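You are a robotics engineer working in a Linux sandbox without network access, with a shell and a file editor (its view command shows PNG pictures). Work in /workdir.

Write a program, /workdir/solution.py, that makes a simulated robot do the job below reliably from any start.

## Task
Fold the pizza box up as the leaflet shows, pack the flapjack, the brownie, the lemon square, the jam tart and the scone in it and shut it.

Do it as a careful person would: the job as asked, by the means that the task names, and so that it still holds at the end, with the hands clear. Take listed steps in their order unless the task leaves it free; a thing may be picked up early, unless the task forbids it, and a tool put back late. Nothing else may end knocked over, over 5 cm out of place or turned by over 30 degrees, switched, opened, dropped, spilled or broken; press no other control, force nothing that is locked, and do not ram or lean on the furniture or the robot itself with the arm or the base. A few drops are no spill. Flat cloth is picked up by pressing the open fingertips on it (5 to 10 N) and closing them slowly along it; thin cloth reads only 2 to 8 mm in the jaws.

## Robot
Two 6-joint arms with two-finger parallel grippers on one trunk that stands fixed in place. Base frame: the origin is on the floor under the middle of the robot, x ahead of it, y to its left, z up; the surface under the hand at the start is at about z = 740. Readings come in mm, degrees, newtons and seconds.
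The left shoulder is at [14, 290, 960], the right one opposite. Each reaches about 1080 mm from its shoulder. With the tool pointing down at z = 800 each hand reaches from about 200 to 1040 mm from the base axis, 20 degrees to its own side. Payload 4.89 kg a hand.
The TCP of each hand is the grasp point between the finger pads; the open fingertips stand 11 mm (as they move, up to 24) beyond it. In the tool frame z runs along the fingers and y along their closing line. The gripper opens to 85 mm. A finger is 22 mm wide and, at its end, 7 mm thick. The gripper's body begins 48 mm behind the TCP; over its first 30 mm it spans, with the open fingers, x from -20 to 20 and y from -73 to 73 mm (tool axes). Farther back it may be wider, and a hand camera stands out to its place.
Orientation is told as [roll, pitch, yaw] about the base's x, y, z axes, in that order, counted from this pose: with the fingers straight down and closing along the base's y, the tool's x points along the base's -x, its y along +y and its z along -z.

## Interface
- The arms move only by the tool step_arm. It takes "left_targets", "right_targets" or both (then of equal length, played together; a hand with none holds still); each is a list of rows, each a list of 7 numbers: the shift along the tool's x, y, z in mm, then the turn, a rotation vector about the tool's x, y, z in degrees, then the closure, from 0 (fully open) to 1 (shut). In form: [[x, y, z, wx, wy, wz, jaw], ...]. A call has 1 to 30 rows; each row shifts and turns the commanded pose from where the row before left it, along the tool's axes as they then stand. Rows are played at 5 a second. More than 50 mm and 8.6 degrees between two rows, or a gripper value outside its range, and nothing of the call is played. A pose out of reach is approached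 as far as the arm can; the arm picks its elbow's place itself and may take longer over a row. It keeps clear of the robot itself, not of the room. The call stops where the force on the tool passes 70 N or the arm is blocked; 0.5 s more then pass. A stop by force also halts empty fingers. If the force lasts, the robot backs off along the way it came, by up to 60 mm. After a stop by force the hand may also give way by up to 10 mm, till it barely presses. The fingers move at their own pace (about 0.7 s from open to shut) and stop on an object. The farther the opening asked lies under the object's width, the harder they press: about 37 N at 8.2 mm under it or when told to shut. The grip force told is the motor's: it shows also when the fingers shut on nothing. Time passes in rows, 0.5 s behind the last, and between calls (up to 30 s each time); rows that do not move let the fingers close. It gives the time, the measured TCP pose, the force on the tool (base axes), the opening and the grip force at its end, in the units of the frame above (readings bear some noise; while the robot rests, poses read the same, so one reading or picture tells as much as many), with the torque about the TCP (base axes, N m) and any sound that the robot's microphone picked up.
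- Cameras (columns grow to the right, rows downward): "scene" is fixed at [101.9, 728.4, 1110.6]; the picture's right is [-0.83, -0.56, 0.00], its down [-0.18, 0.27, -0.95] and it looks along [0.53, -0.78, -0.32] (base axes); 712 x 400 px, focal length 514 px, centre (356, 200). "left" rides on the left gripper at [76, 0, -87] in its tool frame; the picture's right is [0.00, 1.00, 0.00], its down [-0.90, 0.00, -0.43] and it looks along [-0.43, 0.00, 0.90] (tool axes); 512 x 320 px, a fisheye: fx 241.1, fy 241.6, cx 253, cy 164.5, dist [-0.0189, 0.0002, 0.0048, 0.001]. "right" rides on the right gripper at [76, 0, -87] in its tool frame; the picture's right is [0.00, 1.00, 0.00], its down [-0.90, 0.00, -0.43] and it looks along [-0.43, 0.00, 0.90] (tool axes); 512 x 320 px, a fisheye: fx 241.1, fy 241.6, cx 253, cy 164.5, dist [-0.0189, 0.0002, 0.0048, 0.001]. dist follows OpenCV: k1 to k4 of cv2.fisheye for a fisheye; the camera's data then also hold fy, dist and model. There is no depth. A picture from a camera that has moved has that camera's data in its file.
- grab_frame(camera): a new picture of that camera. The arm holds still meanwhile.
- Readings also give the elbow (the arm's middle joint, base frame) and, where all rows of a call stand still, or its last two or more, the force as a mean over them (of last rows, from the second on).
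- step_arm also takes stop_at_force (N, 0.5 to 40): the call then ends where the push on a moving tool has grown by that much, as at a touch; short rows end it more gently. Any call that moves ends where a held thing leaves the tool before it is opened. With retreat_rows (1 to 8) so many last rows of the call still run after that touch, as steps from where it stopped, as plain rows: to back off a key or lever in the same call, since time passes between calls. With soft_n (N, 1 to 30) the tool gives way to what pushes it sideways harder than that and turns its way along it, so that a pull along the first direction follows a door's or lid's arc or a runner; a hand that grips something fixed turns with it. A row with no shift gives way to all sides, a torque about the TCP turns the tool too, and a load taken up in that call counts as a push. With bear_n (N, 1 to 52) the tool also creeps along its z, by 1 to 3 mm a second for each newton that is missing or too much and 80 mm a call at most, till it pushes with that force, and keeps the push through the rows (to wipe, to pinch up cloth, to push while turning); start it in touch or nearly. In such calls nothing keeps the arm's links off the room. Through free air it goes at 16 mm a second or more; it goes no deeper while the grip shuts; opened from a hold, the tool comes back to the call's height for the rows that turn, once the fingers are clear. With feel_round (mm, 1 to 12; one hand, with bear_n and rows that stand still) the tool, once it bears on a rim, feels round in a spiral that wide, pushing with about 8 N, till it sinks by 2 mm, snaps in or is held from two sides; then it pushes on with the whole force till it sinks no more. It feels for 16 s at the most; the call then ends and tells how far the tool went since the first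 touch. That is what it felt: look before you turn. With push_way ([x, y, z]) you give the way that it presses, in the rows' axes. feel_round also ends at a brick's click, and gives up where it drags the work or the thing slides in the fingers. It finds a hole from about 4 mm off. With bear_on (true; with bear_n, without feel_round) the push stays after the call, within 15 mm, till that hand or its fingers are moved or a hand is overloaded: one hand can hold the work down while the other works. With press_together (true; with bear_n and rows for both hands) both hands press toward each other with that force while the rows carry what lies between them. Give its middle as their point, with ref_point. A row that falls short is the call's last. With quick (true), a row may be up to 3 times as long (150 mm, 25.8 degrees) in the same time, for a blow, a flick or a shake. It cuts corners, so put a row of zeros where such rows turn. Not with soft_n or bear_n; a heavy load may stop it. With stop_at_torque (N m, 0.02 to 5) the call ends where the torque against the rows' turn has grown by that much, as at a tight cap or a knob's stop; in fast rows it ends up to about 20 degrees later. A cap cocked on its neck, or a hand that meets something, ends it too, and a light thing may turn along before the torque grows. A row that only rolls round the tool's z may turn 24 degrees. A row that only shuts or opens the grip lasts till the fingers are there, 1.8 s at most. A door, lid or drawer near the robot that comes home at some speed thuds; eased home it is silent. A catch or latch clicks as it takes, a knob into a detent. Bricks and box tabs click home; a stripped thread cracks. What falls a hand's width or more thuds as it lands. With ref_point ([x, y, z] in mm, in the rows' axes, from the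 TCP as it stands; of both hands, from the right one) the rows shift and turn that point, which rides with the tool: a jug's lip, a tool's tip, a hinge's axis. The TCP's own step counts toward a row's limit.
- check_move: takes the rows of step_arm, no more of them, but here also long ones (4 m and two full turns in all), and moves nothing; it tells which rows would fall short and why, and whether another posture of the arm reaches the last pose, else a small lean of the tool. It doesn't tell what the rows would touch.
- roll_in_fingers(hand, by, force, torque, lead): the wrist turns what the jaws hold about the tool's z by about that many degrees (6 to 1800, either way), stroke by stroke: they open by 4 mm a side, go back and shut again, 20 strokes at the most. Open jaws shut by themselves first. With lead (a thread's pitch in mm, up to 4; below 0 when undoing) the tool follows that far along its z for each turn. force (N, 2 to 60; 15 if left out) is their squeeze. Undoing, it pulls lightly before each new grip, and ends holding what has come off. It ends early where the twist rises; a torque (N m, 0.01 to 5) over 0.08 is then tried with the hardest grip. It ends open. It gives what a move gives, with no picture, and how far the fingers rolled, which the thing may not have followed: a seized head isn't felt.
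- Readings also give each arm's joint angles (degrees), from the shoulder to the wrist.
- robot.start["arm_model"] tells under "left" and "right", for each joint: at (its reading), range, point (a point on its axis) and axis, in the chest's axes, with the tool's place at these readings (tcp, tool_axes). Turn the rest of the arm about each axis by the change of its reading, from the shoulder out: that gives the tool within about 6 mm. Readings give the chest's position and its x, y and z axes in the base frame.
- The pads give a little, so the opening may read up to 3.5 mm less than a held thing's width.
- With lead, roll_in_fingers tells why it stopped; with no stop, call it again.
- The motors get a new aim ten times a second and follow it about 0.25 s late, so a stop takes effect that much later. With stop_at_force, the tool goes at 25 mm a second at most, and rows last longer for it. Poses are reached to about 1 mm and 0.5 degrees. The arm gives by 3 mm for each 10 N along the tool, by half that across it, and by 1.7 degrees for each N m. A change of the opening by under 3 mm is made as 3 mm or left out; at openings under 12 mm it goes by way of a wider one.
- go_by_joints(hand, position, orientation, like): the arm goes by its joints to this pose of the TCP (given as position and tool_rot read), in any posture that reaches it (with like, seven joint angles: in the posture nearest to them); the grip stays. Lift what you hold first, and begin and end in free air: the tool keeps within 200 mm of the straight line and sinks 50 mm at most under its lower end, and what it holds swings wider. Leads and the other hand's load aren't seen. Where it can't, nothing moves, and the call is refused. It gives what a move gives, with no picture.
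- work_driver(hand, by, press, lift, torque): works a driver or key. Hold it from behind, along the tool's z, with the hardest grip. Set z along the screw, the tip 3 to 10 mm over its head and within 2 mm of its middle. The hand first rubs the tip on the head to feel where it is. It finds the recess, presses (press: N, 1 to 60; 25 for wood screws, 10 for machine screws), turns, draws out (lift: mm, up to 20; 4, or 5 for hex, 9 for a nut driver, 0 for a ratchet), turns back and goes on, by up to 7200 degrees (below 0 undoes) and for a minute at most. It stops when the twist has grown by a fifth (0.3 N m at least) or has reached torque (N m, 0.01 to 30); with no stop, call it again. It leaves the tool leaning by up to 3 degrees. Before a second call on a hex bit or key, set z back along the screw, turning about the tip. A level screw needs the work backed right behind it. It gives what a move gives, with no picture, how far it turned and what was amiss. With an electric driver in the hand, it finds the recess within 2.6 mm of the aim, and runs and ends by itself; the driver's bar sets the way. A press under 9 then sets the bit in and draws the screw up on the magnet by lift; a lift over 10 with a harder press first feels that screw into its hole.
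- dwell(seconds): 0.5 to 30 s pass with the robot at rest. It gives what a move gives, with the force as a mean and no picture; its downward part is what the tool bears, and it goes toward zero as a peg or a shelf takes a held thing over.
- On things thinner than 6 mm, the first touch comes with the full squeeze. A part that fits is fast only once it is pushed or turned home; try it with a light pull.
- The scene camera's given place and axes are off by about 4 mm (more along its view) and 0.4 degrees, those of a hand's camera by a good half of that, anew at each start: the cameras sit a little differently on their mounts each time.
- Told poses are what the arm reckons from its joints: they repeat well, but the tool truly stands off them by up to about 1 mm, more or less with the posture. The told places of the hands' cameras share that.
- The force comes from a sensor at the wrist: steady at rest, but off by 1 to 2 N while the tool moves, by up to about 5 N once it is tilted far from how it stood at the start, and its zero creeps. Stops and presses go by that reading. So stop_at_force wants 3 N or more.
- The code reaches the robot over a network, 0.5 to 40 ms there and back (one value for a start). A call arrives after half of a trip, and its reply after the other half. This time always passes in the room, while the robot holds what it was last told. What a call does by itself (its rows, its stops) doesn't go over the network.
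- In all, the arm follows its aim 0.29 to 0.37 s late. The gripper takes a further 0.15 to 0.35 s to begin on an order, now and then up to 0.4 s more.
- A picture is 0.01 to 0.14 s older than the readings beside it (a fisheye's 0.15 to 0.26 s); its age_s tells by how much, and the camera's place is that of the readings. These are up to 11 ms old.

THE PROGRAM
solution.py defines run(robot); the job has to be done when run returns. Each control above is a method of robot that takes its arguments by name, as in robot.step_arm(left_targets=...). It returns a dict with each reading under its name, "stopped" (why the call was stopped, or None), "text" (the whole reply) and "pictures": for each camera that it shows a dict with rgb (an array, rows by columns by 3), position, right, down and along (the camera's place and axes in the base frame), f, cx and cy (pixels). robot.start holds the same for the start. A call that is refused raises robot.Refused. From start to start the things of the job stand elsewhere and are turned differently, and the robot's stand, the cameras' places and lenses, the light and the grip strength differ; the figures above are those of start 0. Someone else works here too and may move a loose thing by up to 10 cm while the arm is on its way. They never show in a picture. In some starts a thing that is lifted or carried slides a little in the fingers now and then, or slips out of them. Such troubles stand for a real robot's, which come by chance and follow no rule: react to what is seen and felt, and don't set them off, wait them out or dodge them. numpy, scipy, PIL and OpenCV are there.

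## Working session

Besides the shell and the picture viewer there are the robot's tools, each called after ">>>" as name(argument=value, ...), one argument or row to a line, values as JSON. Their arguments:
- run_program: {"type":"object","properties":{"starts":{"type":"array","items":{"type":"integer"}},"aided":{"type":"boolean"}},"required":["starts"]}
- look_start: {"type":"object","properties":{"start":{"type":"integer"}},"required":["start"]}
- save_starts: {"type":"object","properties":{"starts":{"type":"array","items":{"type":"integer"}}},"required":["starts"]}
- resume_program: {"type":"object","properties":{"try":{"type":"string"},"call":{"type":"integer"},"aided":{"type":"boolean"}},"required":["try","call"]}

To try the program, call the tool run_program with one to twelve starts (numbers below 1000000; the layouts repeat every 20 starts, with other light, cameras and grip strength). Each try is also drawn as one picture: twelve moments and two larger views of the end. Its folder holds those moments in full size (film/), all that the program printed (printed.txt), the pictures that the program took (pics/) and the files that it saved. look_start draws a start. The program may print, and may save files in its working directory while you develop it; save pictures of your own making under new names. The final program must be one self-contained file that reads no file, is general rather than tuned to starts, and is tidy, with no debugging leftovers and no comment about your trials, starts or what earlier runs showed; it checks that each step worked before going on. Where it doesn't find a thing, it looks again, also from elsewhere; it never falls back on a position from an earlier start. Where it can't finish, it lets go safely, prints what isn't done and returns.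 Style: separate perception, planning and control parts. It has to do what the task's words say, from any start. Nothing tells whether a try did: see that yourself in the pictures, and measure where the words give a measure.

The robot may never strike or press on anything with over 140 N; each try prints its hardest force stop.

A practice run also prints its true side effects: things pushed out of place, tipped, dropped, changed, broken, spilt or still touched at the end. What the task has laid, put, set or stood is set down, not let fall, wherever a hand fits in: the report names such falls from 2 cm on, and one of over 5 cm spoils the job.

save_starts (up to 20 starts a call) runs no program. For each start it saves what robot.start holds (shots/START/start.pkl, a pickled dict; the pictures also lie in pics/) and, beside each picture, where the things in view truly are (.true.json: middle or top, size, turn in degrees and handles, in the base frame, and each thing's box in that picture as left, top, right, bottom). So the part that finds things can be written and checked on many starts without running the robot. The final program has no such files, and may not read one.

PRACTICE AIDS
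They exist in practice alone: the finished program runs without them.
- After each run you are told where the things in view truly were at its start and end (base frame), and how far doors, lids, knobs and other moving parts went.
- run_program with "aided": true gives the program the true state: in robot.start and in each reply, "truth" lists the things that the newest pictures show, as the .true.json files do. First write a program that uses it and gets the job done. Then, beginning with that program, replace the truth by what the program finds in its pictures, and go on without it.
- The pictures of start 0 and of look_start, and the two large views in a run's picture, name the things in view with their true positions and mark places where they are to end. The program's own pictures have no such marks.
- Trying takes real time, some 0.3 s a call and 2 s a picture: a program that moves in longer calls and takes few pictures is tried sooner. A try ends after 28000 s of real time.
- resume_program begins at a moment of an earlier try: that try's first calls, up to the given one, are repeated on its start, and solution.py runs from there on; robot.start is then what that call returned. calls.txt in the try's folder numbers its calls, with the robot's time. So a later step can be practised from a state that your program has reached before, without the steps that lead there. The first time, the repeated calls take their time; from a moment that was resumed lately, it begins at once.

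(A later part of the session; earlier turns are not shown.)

View /workdir/w/leaf.png

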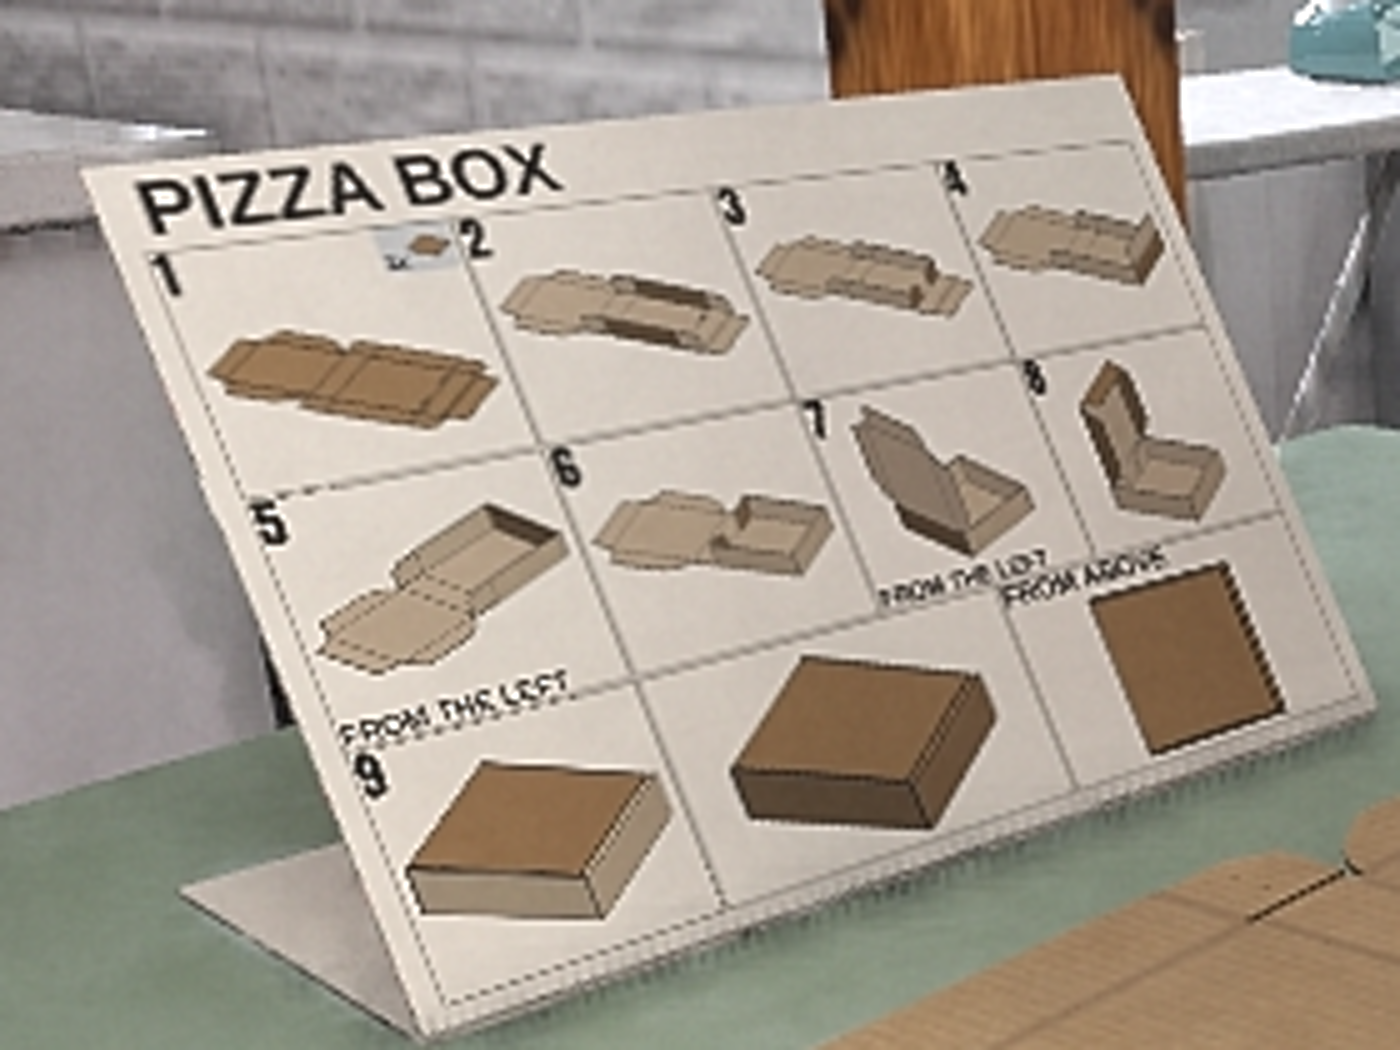

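View /workdir/w/sc0.png

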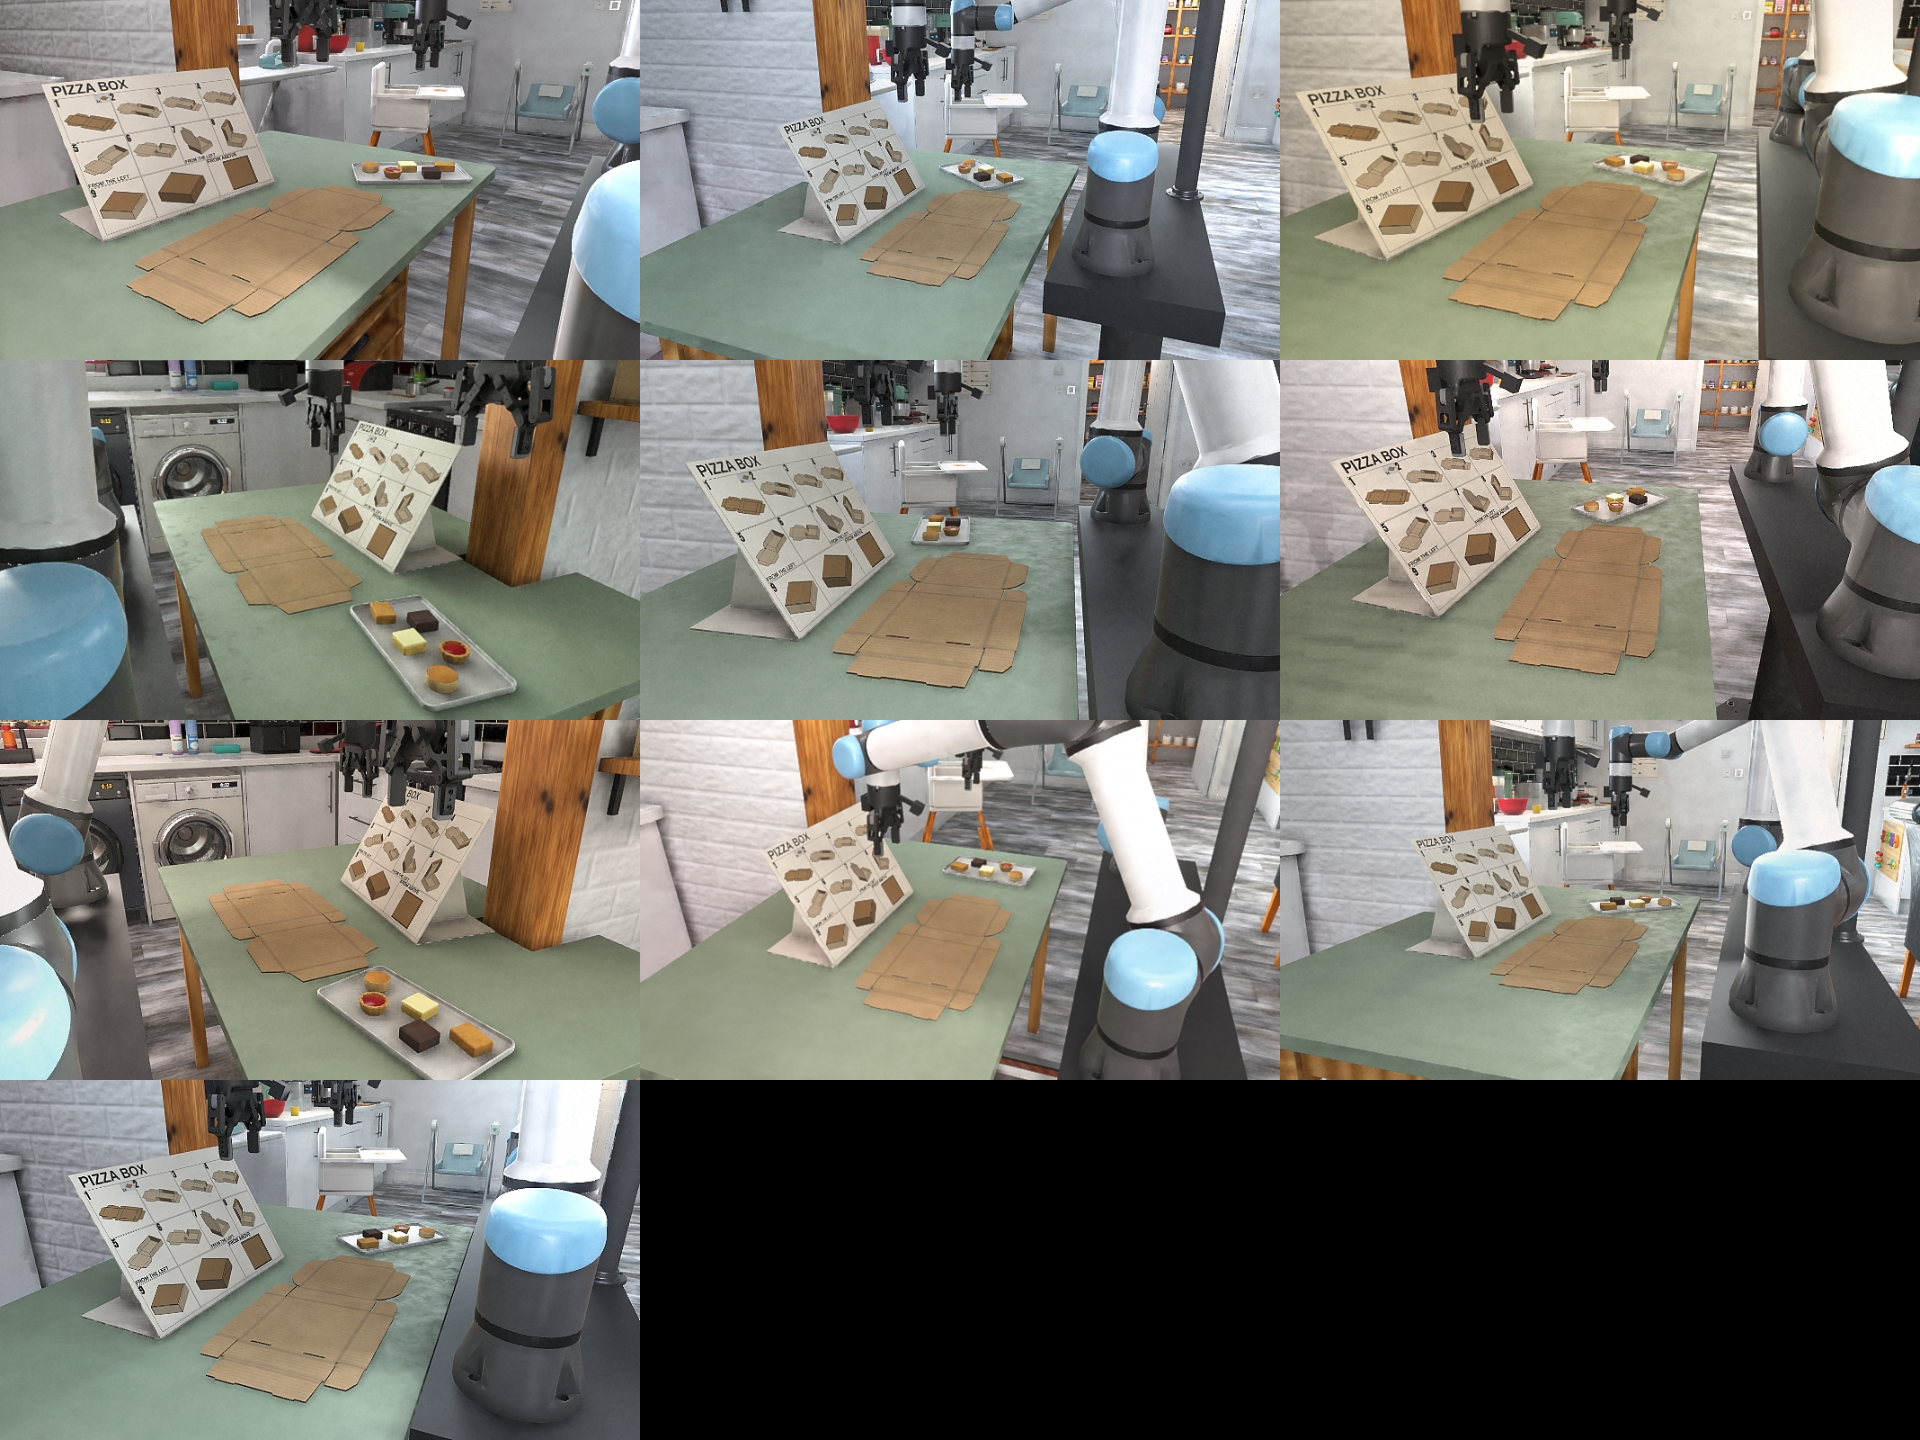

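View /workdir/w/sc1.png

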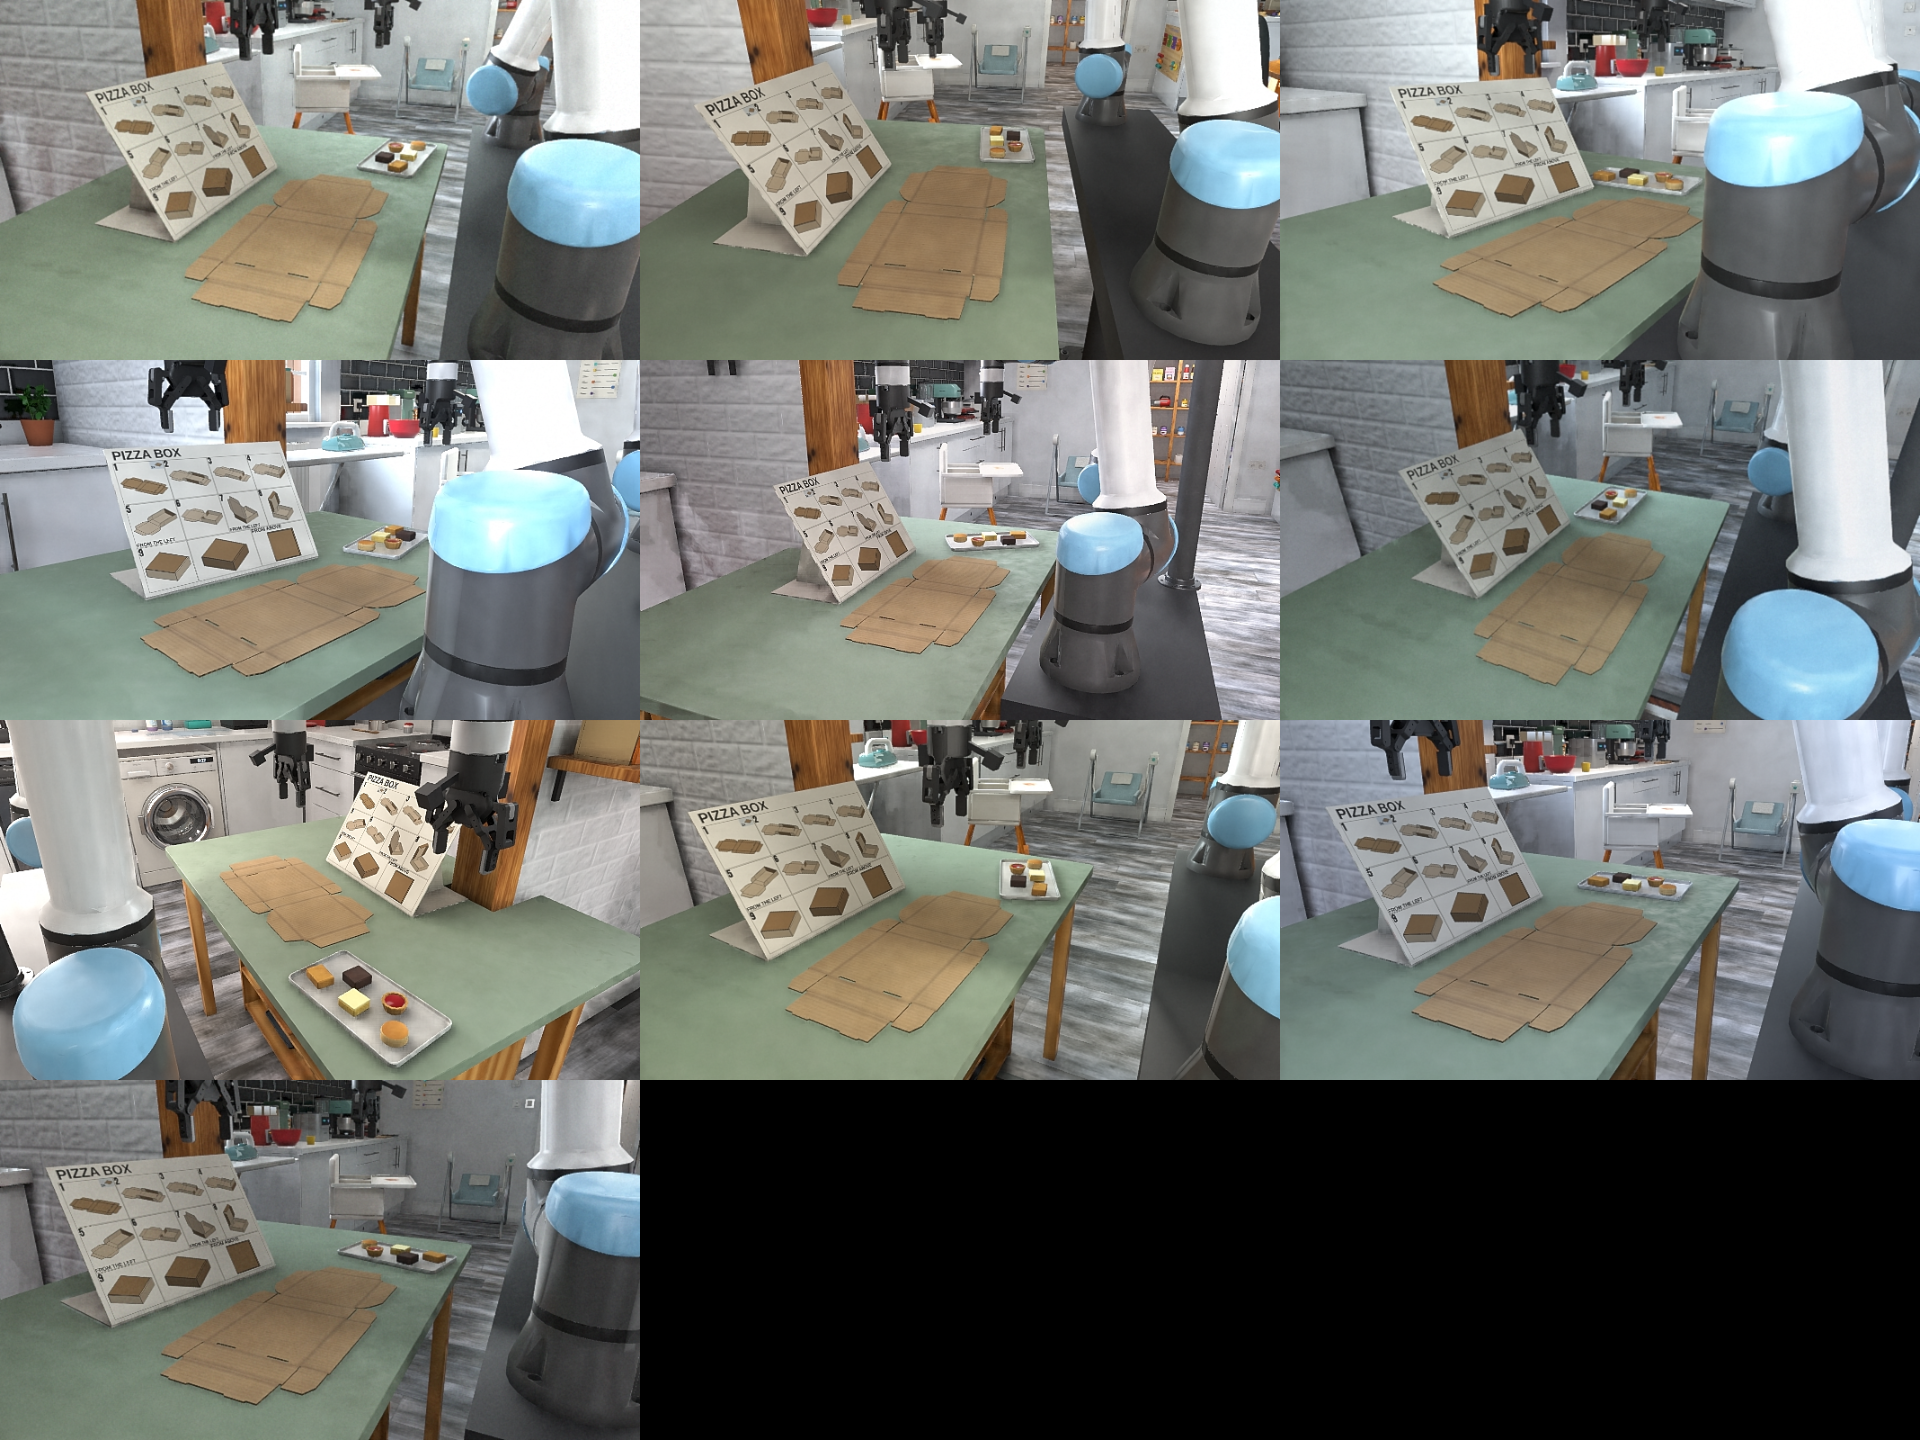

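```bash
cd /workdir; cat > w/a.py <<'E'
import pickle,json,numpy as np,cv2
A={}
for s in range(20):
    T={}
    for c in ['scene','left','right']:
        for t in json.load(open(f'shots/{s}/pics/000_{c}.true.json'))['things']: T[t['name']]=t
    b=np.array(T['pizza box']['centre'])*[1,1,0]
    for n,t in T.items():
        if n.startswith('pizza') and n not in A:
            t=dict(t); t.pop('box',None)
            for k in ['centre','top','pivot','handles']:
                if k in t: t[k]=(np.array(t[k])-b).tolist()
            A[n]=t
    if 'box leaflet' in T:
        t=T['box leaflet']; print(s,b,np.array(t['centre'])-b,t['size'],t['yaw'],t['tilt'],t['foot_top_z'])
for t in A.values(): print(t)
E
python3 w/a.py
```

```text
1 [445. 350.   0.] [ 288. -117.  873.] [420.0, 193.0, 265.0] -92.0 0 [740.0, 1005.0]
2 [495. 300.   0.] [309. -91. 873.] [420.0, 193.0, 265.0] -98.0 0 [740.0, 1005.0]
3 [445. 300.   0.] [287. -74. 873.] [420.0, 193.0, 265.0] -88.0 0 [740.0, 1005.0]
4 [395. 150.   0.] [286. -81. 873.] [420.0, 193.0, 265.0] -90.0 0 [740.0, 1005.0]
5 [495. 300.   0.] [ 312. -106.  873.] [420.0, 193.0, 265.0] -97.0 0 [740.0, 1005.0]
6 [495. 300.   0.] [ 310. -113.  873.] [420.0, 193.0, 265.0] -95.0 0 [740.0, 1005.0]
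7 [495. 150.   0.] [ 291. -114.  873.] [420.0, 193.0, 265.0] -92.0 0 [740.0, 1005.0]
8 [495. 150.   0.] [ 288. -130.  873.] [420.0, 193.0, 265.0] -91.0 0 [740.0, 1005.0]
9 [395. 300.   0.] [293. -75. 873.] [420.0, 193.0, 265.0] -93.0 0 [740.0, 1005.0]
10 [445. 200.   0.] [ 291. -154.  873.] [420.0, 193.0, 265.0] -93.0 0 [740.0, 1005.0]
11 [445. 250.   0.] [ 294. -131.  873.] [420.0, 193.0, 265.0] -93.0 0 [740.0, 1005.0]
12 [445. 250.   0.] [ 299. -151.  873.] [420.0, 193.0, 265.0] -92.0 0 [740.0, 1005.0]
13 [495. 300.   0.] [ 298. -107.  873.] [420.0, 193.0, 265.0] -95.0 0 [740.0, 1005.0]
14 [445. 200.   0.] [ 285. -151.  873.] [420.0, 193.0, 265.0] -89.0 0 [740.0, 1005.0]
15 [445. 150.   0.] [ 285. -153.  873.] [420.0, 193.0, 265.0] -90.0 0 [740.0, 1005.0]
18 [545. 350.   0.] [ 288. -120.  873.] [420.0, 193.0, 265.0] -90.0 0 [740.0, 1005.0]
19 [495. 350.   0.] [ 321. -109.  873.] [420.0, 193.0, 265.0] -101.0 0 [740.0, 1005.0]
{'name': 'pizza box', 'centre': [0.0, 0.0, 741.0], 'size': [173.0, 183.0, 3.0], 'yaw': 180.0, 'tilt': 0, 'foot_top_z': [740.0, 743.0]}
{'name': 'pizza box inside', 'top': [0.0, -2.0, 743.0], 'size': [146.0, 146.0], 'yaw': 180.0}
{'name': 'pizza box back wall', 'centre': [0.0, -116.0, 741.0], 'moves': 'turns', 'axis': [-1.0, 0.0, 0.0], 'pivot': [0.0, -92.0, 741.0], 'now': -0.0, 'shut_open': [90.0, 0.0]}
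{'name': 'pizza box right back ear', 'centre': [-110.0, -116.0, 741.0], 'handles': [[-106.0, -136.0, 741.0]], 'moves': 'turns', 'axis': [-1.0, 0.0, 0.0], 'pivot': [-111.0, -89.0, 741.0], 'now': 0.0, 'shut_open': [90.0, 0.0]}
{'name': 'pizza box right side', 'centre': [-111.0, 0.0, 741.0], 'moves': 'turns', 'axis': [0.0, 1.0, 0.0], 'pivot': [-87.0, 0.0, 741.0], 'now': 0.0, 'shut_open': [90.0, 0.0]}
{'name': 'pizza box lid', 'centre': [0.0, -227.0, 741.0], 'moves': 'turns', 'axis': [-1.0, 0.0, 0.0], 'pivot': [0.0, -140.0, 741.0], 'now': 0.0, 'shut_open': [90.0, 0.0]}
{'name': 'pizza box right lid wing', 'centre': [-101.0, -230.0, 741.0], 'handles': [[-114.0, -241.0, 741.0]], 'moves': 'turns', 'axis': [0.0, 1.0, 0.0], 'pivot': [-82.0, -227.0, 741.0], 'now': 0.0, 'shut_open': [90.0, 0.0]}
{'name': 'pizza box left back ear', 'centre': [110.0, -116.0, 741.0], 'handles': [[101.0, -136.0, 741.0]], 'moves': 'turns', 'axis': [-1.0, 0.0, 0.0], 'pivot': [111.0, -89.0, 741.0], 'now': 0.0, 'shut_open': [90.0, 0.0]}
{'name': 'pizza box left side', 'centre': [111.0, 0.0, 741.0], 'moves': 'turns', 'axis': [0.0, -1.0, 0.0], 'pivot': [86.0, 0.0, 741.0], 'now': 0.0, 'shut_open': [90.0, 0.0]}
{'name': 'pizza box left lid wing', 'centre': [101.0, -230.0, 741.0], 'handles': [[114.0, -241.0, 741.0]], 'moves': 'turns', 'axis': [0.0, -1.0, 0.0], 'pivot': [82.0, -227.0, 741.0], 'now': 0.0, 'shut_open': [90.0, 0.0]}
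{'name': 'pizza box lid flap', 'centre': [0.0, -333.0, 741.0], 'handles': [[0.0, -345.0, 741.0]], 'moves': 'turns', 'axis': [-1.0, 0.0, 0.0], 'pivot': [0.0, -313.0, 741.0], 'now': 0.0, 'shut_open': [90.0, 0.0]}
{'name': 'pizza box left front ear', 'centre': [111.0, 117.0, 741.0], 'handles': [[101.0, 140.0, 741.0]], 'moves': 'turns', 'axis': [1.0, 0.0, 0.0], 'pivot': [111.0, 88.0, 741.0], 'now': -0.0, 'shut_open': [90.0, 0.0]}
{'name': 'pizza box front wall', 'centre': [0.0, 115.0, 741.0], 'moves': 'turns', 'axis': [1.0, 0.0, 0.0], 'pivot': [0.0, 91.0, 741.0], 'now': -0.0, 'shut_open': [90.0, 0.0]}
{'name': 'pizza box wall top', 'centre': [0.0, 143.0, 741.0], 'moves': 'turns', 'axis': [1.0, 0.0, 0.0], 'pivot': [0.0, 139.0, 741.0], 'now': -0.0, 'shut_open': [90.0, 0.0]}
{'name': 'pizza box inner wall', 'centre': [0.0, 170.0, 741.0], 'handles': [[0.0, 185.0, 741.0]], 'moves': 'turns', 'axis': [1.0, 0.0, 0.0], 'pivot': [0.0, 146.0, 741.0], 'now': 0.0, 'shut_open': [90.0, 0.0]}
```

```bash
cd /workdir; cat > w/lib0.py <<'E'
import numpy as np, cv2, json, pickle
from scipy.spatial.transform import Rotation as Rot
R0=np.diag([-1.,1.,-1.])
def rpy(r): return Rot.from_euler('xyz',r,degrees=True).as_matrix()@R0
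def rot(axis,deg): 
    a=np.array(axis,float); return Rot.from_rotvec(a/np.linalg.norm(a)*np.radians(deg)).as_matrix()
class Bot:
    def __init__(s,robot):
        s.r=robot; s.last=robot.start; s.jaw={'left':0.,'right':0.}; s.n=0
    def pose(s,h): return np.array(s.last[h+'_position'],float), rpy(s.last[h+'_tool_rot'])
    def rows(s,h,p,R,jaw=None,v=45,w=8):
        p0,Ra=s.pose(h); jaw=s.jaw[h] if jaw is None else jaw; s.jaw[h]=jaw
        rv=Rot.from_matrix(Ra.T@R).as_rotvec()
        n=int(max(1,np.ceil(np.linalg.norm(p-p0)/v),np.ceil(np.degrees(np.linalg.norm(rv))/w)))
        out=[]
        for i in range(n):
            Ri=Ra@Rot.from_rotvec(rv*i/n).as_matrix()
            out.append([*map(float,Ri.T@(p-p0)/n),*map(float,np.degrees(rv)/n),jaw])
        return out
    def go(s,h,p,R,jaw=None,v=45,w=8,**kw):
        rows=s.rows(h,np.array(p,float),R,jaw,v,w)
        for i in range(0,len(rows),30):
            s.last=s.r.step_arm(**{h+'_targets':rows[i:i+30]},**kw)
            if s.last['stopped']: print('STOP',s.last['stopped']); break
        print(h,'->',np.round(p,1),s.last[h+'_position'],s.last[h+'_tool_rot'],s.last[h+'_ft_force'],s.last[h+'_finger_gap'],s.last['clock'],list(s.last.get('pictures',{})))
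        return s.last
    def shot(s,c,name=None):
        o=s.r.grab_frame(camera=c); p=o['pictures'][c]
        if name: pickle.dump(p,open(name+'.pkl','wb'))
        return p
E
cat w/lib0.py > solution.py; cat >> solution.py <<'E'
def run(robot):
    b=Bot(robot)
    T={t['name']:t for t in robot.start['truth']}
    print(type(robot.start['truth']), list(T))
    c=np.array(T['pizza box']['centre'])*[1,1,0]
    down=rot([0,1,0],25.5)@R0   # camera looks straight down
    k=0
    for y in [130,0,-130,-260]:
        for x in [-70,70]:
            cam=c+[x,y,740+190]
            o=b.go('left',cam-down@[76,0,-87],down)
            b.shot('left',f'top{k}'); k+=1
    print(o['text'])
    print(o.keys())
    b.go('left',c+[-50,-80,1000],R0)
    L=rot([0,1,0],-35)@R0
    for y,z in [(-10,930),(-110,930),(-210,930),(-10,1000),(-110,1000),(-210,1000)]:
        cam=c+[50,y,z]
        b.go('left',cam-L@[76,0,-87],L)
        b.shot('left',f'leaf{k}'); k+=1
E
```

```text
(no output)
```

>>> run_program(
  starts=[18],
  aided=true,
)

```text
start 18: the program ran to its end; ended at 24 s after 29 calls; force stops 0; side effects: none; picture: runs/002_start18/film.png
truly, at the start (base frame, mm): pizza box middle [545.0, 350.0, 741.0], turned 180.0 degrees; flapjack middle [659.0, -134.0, 753.0], turned -97.0 degrees; pizza box inside top [545.0, 348.0, 743.0], turned 180.0 degrees; brownie middle [614.0, -189.0, 754.0], turned -91.0 degrees; lemon square middle [563.0, -139.0, 754.0], turned -85.0 degrees; jam tart middle [518.0, -194.0, 753.0], turned -79.0 degrees; scone middle [467.0, -144.0, 754.0], turned -73.0 degrees; pizza box left front ear middle [656.0, 467.0, 741.0], turned to -0.0 degrees (shut 90.0, open 0.0); pizza box left side middle [656.0, 350.0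, 741.0], turned to 0.0 degrees (shut 90.0, open 0.0); box leaflet middle [833.0, 230.0, 873.0], turned -90.0 degrees; cake tray middle [564.0, -165.0, 746.0], turned 93.0 degrees; pizza box front wall middle [545.0, 465.0, 741.0], turned to -0.0 degrees (shut 90.0, open 0.0); pizza box wall top middle [545.0, 493.0, 741.0], turned to -0.0 degrees (shut 90.0, open 0.0); pizza box inner wall middle [545.0, 520.0, 741.0], turned to 0.0 degrees (shut 90.0, open 0.0); pizza box left back ear middle [655.0, 234.0, 741.0], turned to 0.0 degrees (shut 90.0, open 0.0); pizza box lid flap middle [545.0, 17.0, 741.0], turned to 0.0 degrees (shut 90.0, open 0.0)
truly, at the end (base frame, mm): pizza box middle [545.0, 350.0, 741.0], turned 180.0 degrees; flapjack middle [659.0, -134.0, 753.0], turned -97.0 degrees; pizza box inside top [545.0, 348.0, 743.0], turned 180.0 degrees; brownie middle [614.0, -189.0, 754.0], turned -91.0 degrees; lemon square middle [563.0, -139.0, 754.0], turned -85.0 degrees; jam tart middle [518.0, -194.0, 753.0], turned -79.0 degrees; scone middle [467.0, -144.0, 754.0], turned -73.0 degrees; box leaflet middle [833.0, 230.0, 873.0], turned -90.0 degrees; pizza box left lid wing middle [646.0, 120.0, 741.0], turned to 0.0 degrees (shut 90.0, open 0.0); pizza box left back ear middle [655.0, 234.0, 741.0], turned to 0.0 degrees (shut 90.0, open 0.0); pizza box lid middle [545.0, 123.0, 741.0], turned to 0.0 degrees (shut 90.0, open 0.0); pizza box back wall middle [545.0, 234.0, 741.0], turned to -0.0 degrees (shut 90.0, open 0.0); pizza box lid flap middle [545.0, 17.0, 741.0], turned to 0.0 degrees (shut 90.0, open 0.0); pizza box left side middle [656.0, 350.0, 741.0], turned to 0.0 degrees (shut 90.0, open 0.0); cake tray middle [564.0, -165.0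, 746.0], turned 93.0 degrees; pizza box right lid wing middle [444.0, 120.0, 741.0], turned to 0.0 degrees (shut 90.0, open 0.0)
truly, parts that move: pizza box left front ear turns from 90 (shut) to 0 (open) degrees: -0 at the start, -0 to -0 on the way, -0 at the end; pizza box left side turns from 90 (shut) to 0 (open) degrees: 0 at the start, 0 to 0 on the way, 0 at the end; pizza box front wall turns from 90 (shut) to 0 (open) degrees: -0 at the start, -0 to -0 on the way, -0 at the end; pizza box wall top turns from 90 (shut) to 0 (open) degrees: -0 at the start, -0 to -0 on the way, -0 at the end; pizza box inner wall turns from 90 (shut) to 0 (open) degrees: 0 at the start, 0 to 0 on the way, 0 at the end; pizza box left back ear turns from 90 (shut) to 0 (open) degrees: 0 at the start, 0 to 0 on the way, 0 at the end; pizza box lid flap turns from 90 (shut) to 0 (open) degrees: 0 at the start, 0 to 0 on the way, 0 at the end; pizza box right front ear turns from 90 (shut) to 0 (open) degrees: -0 at the start, -0 to -0 on the way, -0 at the end
 25.8, 0.1] [0.2, -0.6, -0.2] 85.2 3.5 []
left -> [506.1 350.  818.8] [505.4, 351.4, 818.2] [-0.2, 25.3, -0.5] [0.5, 0.5, 0.1] 85.2 5.2 []
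left -> [646.1 350.  818.8] [646.1, 349.9, 818.4] [-0.3, 25.7, 0.0] [0.4, 0.2, 0.5] 85.2 6.6 []
left -> [506.1 220.  818.8] [505.7, 220.6, 818.2] [0.6, 25.6, 0.3] [0.6, -0.6, 0.0] 85.2 8.2 []
left -> [646.1 220.  818.8] [646.7, 219.9, 819.4] [-0.1, 25.5, 0.0] [0.3, 0.3, -0.4] 85.2 9.9 []
left -> [506.1  90.  818.8] [505.7, 89.3, 818.7] [0.1, 25.2, 0.0] [0.8, -0.4, -0.2] 85.2 11.5 []
left -> [646.1  90.  818.8] [646.0, 90.0, 818.6] [-0.1, 25.5, 0.0] [-0.1, -0.5, -0.4] 85.2 13.0 []
clock: 13.0
left_position: [646.0, 90.0, 818.6]
left_tool_rot: [-0.1, 25.5, 0.0]
left_ft_force: [-0.1, -0.5, -0.4]
left_wrist_torque: [0.0, 0.05, -0.02]
left_finger_gap: 85.2
left_grip_force: 0.1
left_joint angles: [15.4, 46.8, 0.0, 69.2, 91.3, 83.4, 14.0]
left_elbow: [357.0, 331.0, 1250.9]
right_position: [528.3, -186.2, 1079.9]
right_tool_rot: [0.0, 0.0, 0.1]
right_ft_force: [0.3, 0.7, -0.6]
right_wrist_torque: [-0.13, 0.04, 0.02]
right_finger_gap: 85.2
right_grip_force: 0.0
right_joint angles: [11.7, 2.6, 0.0, 96.6, 99.2, 90.0, 11.6]
right_elbow: [76.9, -409.0, 1385.0]
left joints allow a turn about the tool's z of: [180.0, -160.0]
chest position: [-0.1, -0.0, 960.0]
chest axes: [[1.0, 0.0, 0.0], [0.0, 1.0, 0.0], [0.0, 0.0, 1.0]]
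dict_keys(['stopped', 'text', 'clock', 'left_position', 'left_tool_rot', 'left_ft_force', 'left_wrist_torque', 'left_finger_gap', 'left_grip_force', 'left_joint angles', 'left_elbow', 'right_position', 'right_tool_rot', 'right_ft_force', 'right_wrist_torque', 'right_finger_gap', 'right_grip_force', 'right_joint angles', 'right_elbow', "left joints allow a turn about the tool's z of", 'chest position', 'chest axes', 'truth', 'pictures'])
left -> [ 495.  270. 1000.] [495.4, 271.1, 999.5] [-0.1, 0.0, 0.1] [0.2, -0.2, 0.0] 85.2 15.2 []
left -> [707.2 340.  902.3] [707.3, 339.5, 902.7] [-0.1, -34.7, -0.1] [0.1, 0.6, 0.1] 85.2 17.0 []
left -> [707.2 240.  902.3] [706.7, 239.7, 901.9] [0.2, -35.2, -0.2] [0.3, 1.0, -1.6] 85.2 18.2 []
left -> [707.2 140.  902.3] [707.8, 139.9, 903.1] [-0.3, -35.0, 0.2] [-0.3, 0.7, -1.0] 85.2 19.6 []
left -> [707.2 340.  972.3] [707.0, 340.9, 972.2] [0.0, -35.0, -0.2] [0.1, 0.4, -1.3] 85.2 21.3 []
left -> [707.2 240.  972.3] [707.6, 238.7, 972.5] [0.2, -35.0, -0.1] [0.2, 1.2, -1.4] 85.2 22.5 []
left -> [707.2 140.  972.3] [707.7, 140.8, 971.3] [-0.2, -35.1, 0.2] [0.8, 1.0, -1.2] 85.2 24.0 []
```

```bash
cd /workdir; ls runs/002_start18 runs/002_start18/pics; head -c 1500 runs/002_start18/printed.txt; cat runs/002_start18/calls.txt | head; cat > w/cam.py <<'E'
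import numpy as np,cv2,pickle,json
def project(p,P):
    P=np.asarray(P,float); d=P-np.asarray(p['position'])
    x=d@np.asarray(p['right']); y=d@np.asarray(p['down']); z=d@np.asarray(p['along'])
    if 'dist' in p:
        r=np.hypot(x,y)+1e-9; th=np.arctan2(r,z); k=p['dist']; t2=th*th
        td=th*(1+t2*(k[0]+t2*(k[1]+t2*(k[2]+t2*k[3]))))
        return np.stack([p['f']*td*x/r+p['cx'],p['fy']*td*y/r+p['cy']],-1)
    return np.stack([p['f']*x/z+p['cx'],p['f']*y/z+p['cy']],-1)
def ortho(p,o,u,v,nu,nv):
    U,V=np.meshgrid(np.arange(nu),np.arange(nv))
    P=np.asarray(o,float)+U[...,None]*np.asarray(u,float)+V[...,None]*np.asarray(v,float)
    q=project(p,P).astype(np.float32)
    return cv2.remap(p['rgb'],q[...,0],q[...,1],cv2.INTER_CUBIC),q
E
cat > w/b.py <<'E'
import sys; sys.path.insert(0,'w')
from cam import *
import glob
D='runs/002_start18/'
ims=[cv2.resize(pickle.load(open(glob.glob(D+f'**/leaf{k}.pkl',recursive=True)[0],'rb'))['rgb'],None,fx=1.3,fy=1.3,interpolation=cv2.INTER_CUBIC)[::-1,::-1] for k in range(8,14)]
cv2.imwrite('w/t.png',np.vstack([np.hstack(ims[3:]),np.hstack(ims[:3])])[...,::-1])
c=np.array([545,350,742.8]); S=3
acc=0;W=0
for k in range(8):
    p=pickle.load(open(glob.glob(D+f'**/top{k}.pkl',recursive=True)[0],'rb'))
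    im,q=ortho(p,c+[160,220,0],[0,-1/S,0],[-1/S,0,0],600*S,320*S)
    w=np.exp(-((q[...,0]-253)**2+(q[...,1]-140)**2)/500.)+1e-200
    w=w.astype(float)
    w=np.exp(-((q[...,0].astype(float)-253)**2+(q[...,1].astype(float)-140)**2)/300.)
    acc=acc+im*w[...,None]; W=W+w
im=(acc/W[...,None]).astype(np.uint8)
cv2.imwrite('w/top.png',im[...,::-1])
E
python3 w/b.py
```

```text
runs/002_start18:
calls.txt
film
film.png
leaf10.pkl
leaf11.pkl
leaf12.pkl
leaf13.pkl
leaf8.pkl
leaf9.pkl
pics
printed.txt
solution.py
top0.pkl
top1.pkl
top2.pkl
top3.pkl
top4.pkl
top5.pkl
top6.pkl
top7.pkl

runs/002_start18/pics:
000_left.json
000_left.png
000_right.json
000_right.png
000_scene.json
000_scene.png
002_left.json
002_left.png
004_left.json
004_left.png
007_left.json
007_left.png
009_left.json
009_left.png
011_left.json
011_left.png
013_left.json
013_left.png
016_left.json
016_left.png
018_left.json
018_left.png
022_left.json
022_left.png
024_left.json
024_left.png
026_left.json
026_left.png
028_left.json
028_left.png
031_left.json
031_left.png
033_left.json
033_left.png
<class 'list'> ['pizza box', 'flapjack', 'pizza box inside', 'brownie', 'lemon square', 'jam tart', 'scone', 'pizza box left front ear', 'pizza box left side', 'box leaflet', 'cake tray', 'pizza box front wall', 'pizza box wall top', 'pizza box inner wall', 'pizza box left back ear', 'pizza box lid flap']
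left -> [506.1 480.  818.8] [506.1, 480.3, 818.7] [0.2, 25.3, 0.3] [0.7, -0.7, -0.5] 85.2 2.0 []
left -> [646.1 480.  818.8] [646.1, 478.6, 818.8] [0.0, 25.8, 0.1] [0.2, -0.6, -0.2] 85.2 3.5 []
left -> [506.1 350.  818.8] [505.4, 351.4, 818.2] [-0.2, 25.3, -0.5] [0.5, 0.5, 0.1] 85.2 5.2 []
left -> [646.1 350.  818.8] [646.1, 349.9, 818.4] [-0.3, 25.7, 0.0] [0.4, 0.2, 0.5] 85.2 6.6 []
left -> [506.1 220.  818.8] [505.7, 220.6, 818.2] [0.6, 25.6, 0.3] [0.6, -0.6, 0.0] 85.2 8.2 []
left -> [646.1 220.  818.8] [646.7, 219.9, 819.4] [-0.1, 25.5, 0.0] [0.3, 0.3, -0.4] 85.2 9.9 []
left -> [506.1  90.  818.8] [505.7, 89.3, 818.7] [0.1, 25.2, 0.0] [0.8, -0.4, -0.2] 85.2 11.5 []
left -> [646.1  90.  818.8] [646.0, 90.0, 818.6] [-0.1, 25.5, 0.0] [-0.1, -0.5, -0.4] 85.2 13.0 []
clock: 13.0
left_position: [646.0, 90.0, 818.6]
left_tool_rot: [-0.1, 25.5, 0.0]
left_ft_force: [-0.1, -0.5, -0.4]
left_wrist_torque: [0.0, 0.05, -0.02]
left_finger_gap: 85.2
left_grip_force: 0.1
left_joint angles: [15.4, 46.8, 0.0, 69.2, 91.3, 83.4, 14.0]
left_elbow: [357.0, 331.0, 1250.9]
right_position: [528.3, -186.2, 1079.9]
right_tool_rot: [0.0, 0.0, 0.1]
right_ft_force: [0.3, 0.7, -0.6]
right_wrist_torque: 1 2.0 s step_arm
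2 2.1 s grab_frame
3 3.5 s step_arm
4 3.5 s grab_frame
5 5.2 s step_arm
6 5.2 s grab_frame
7 6.6 s step_arm
8 6.6 s grab_frame
9 8.2 s step_arm
10 8.3 s grab_frame
```

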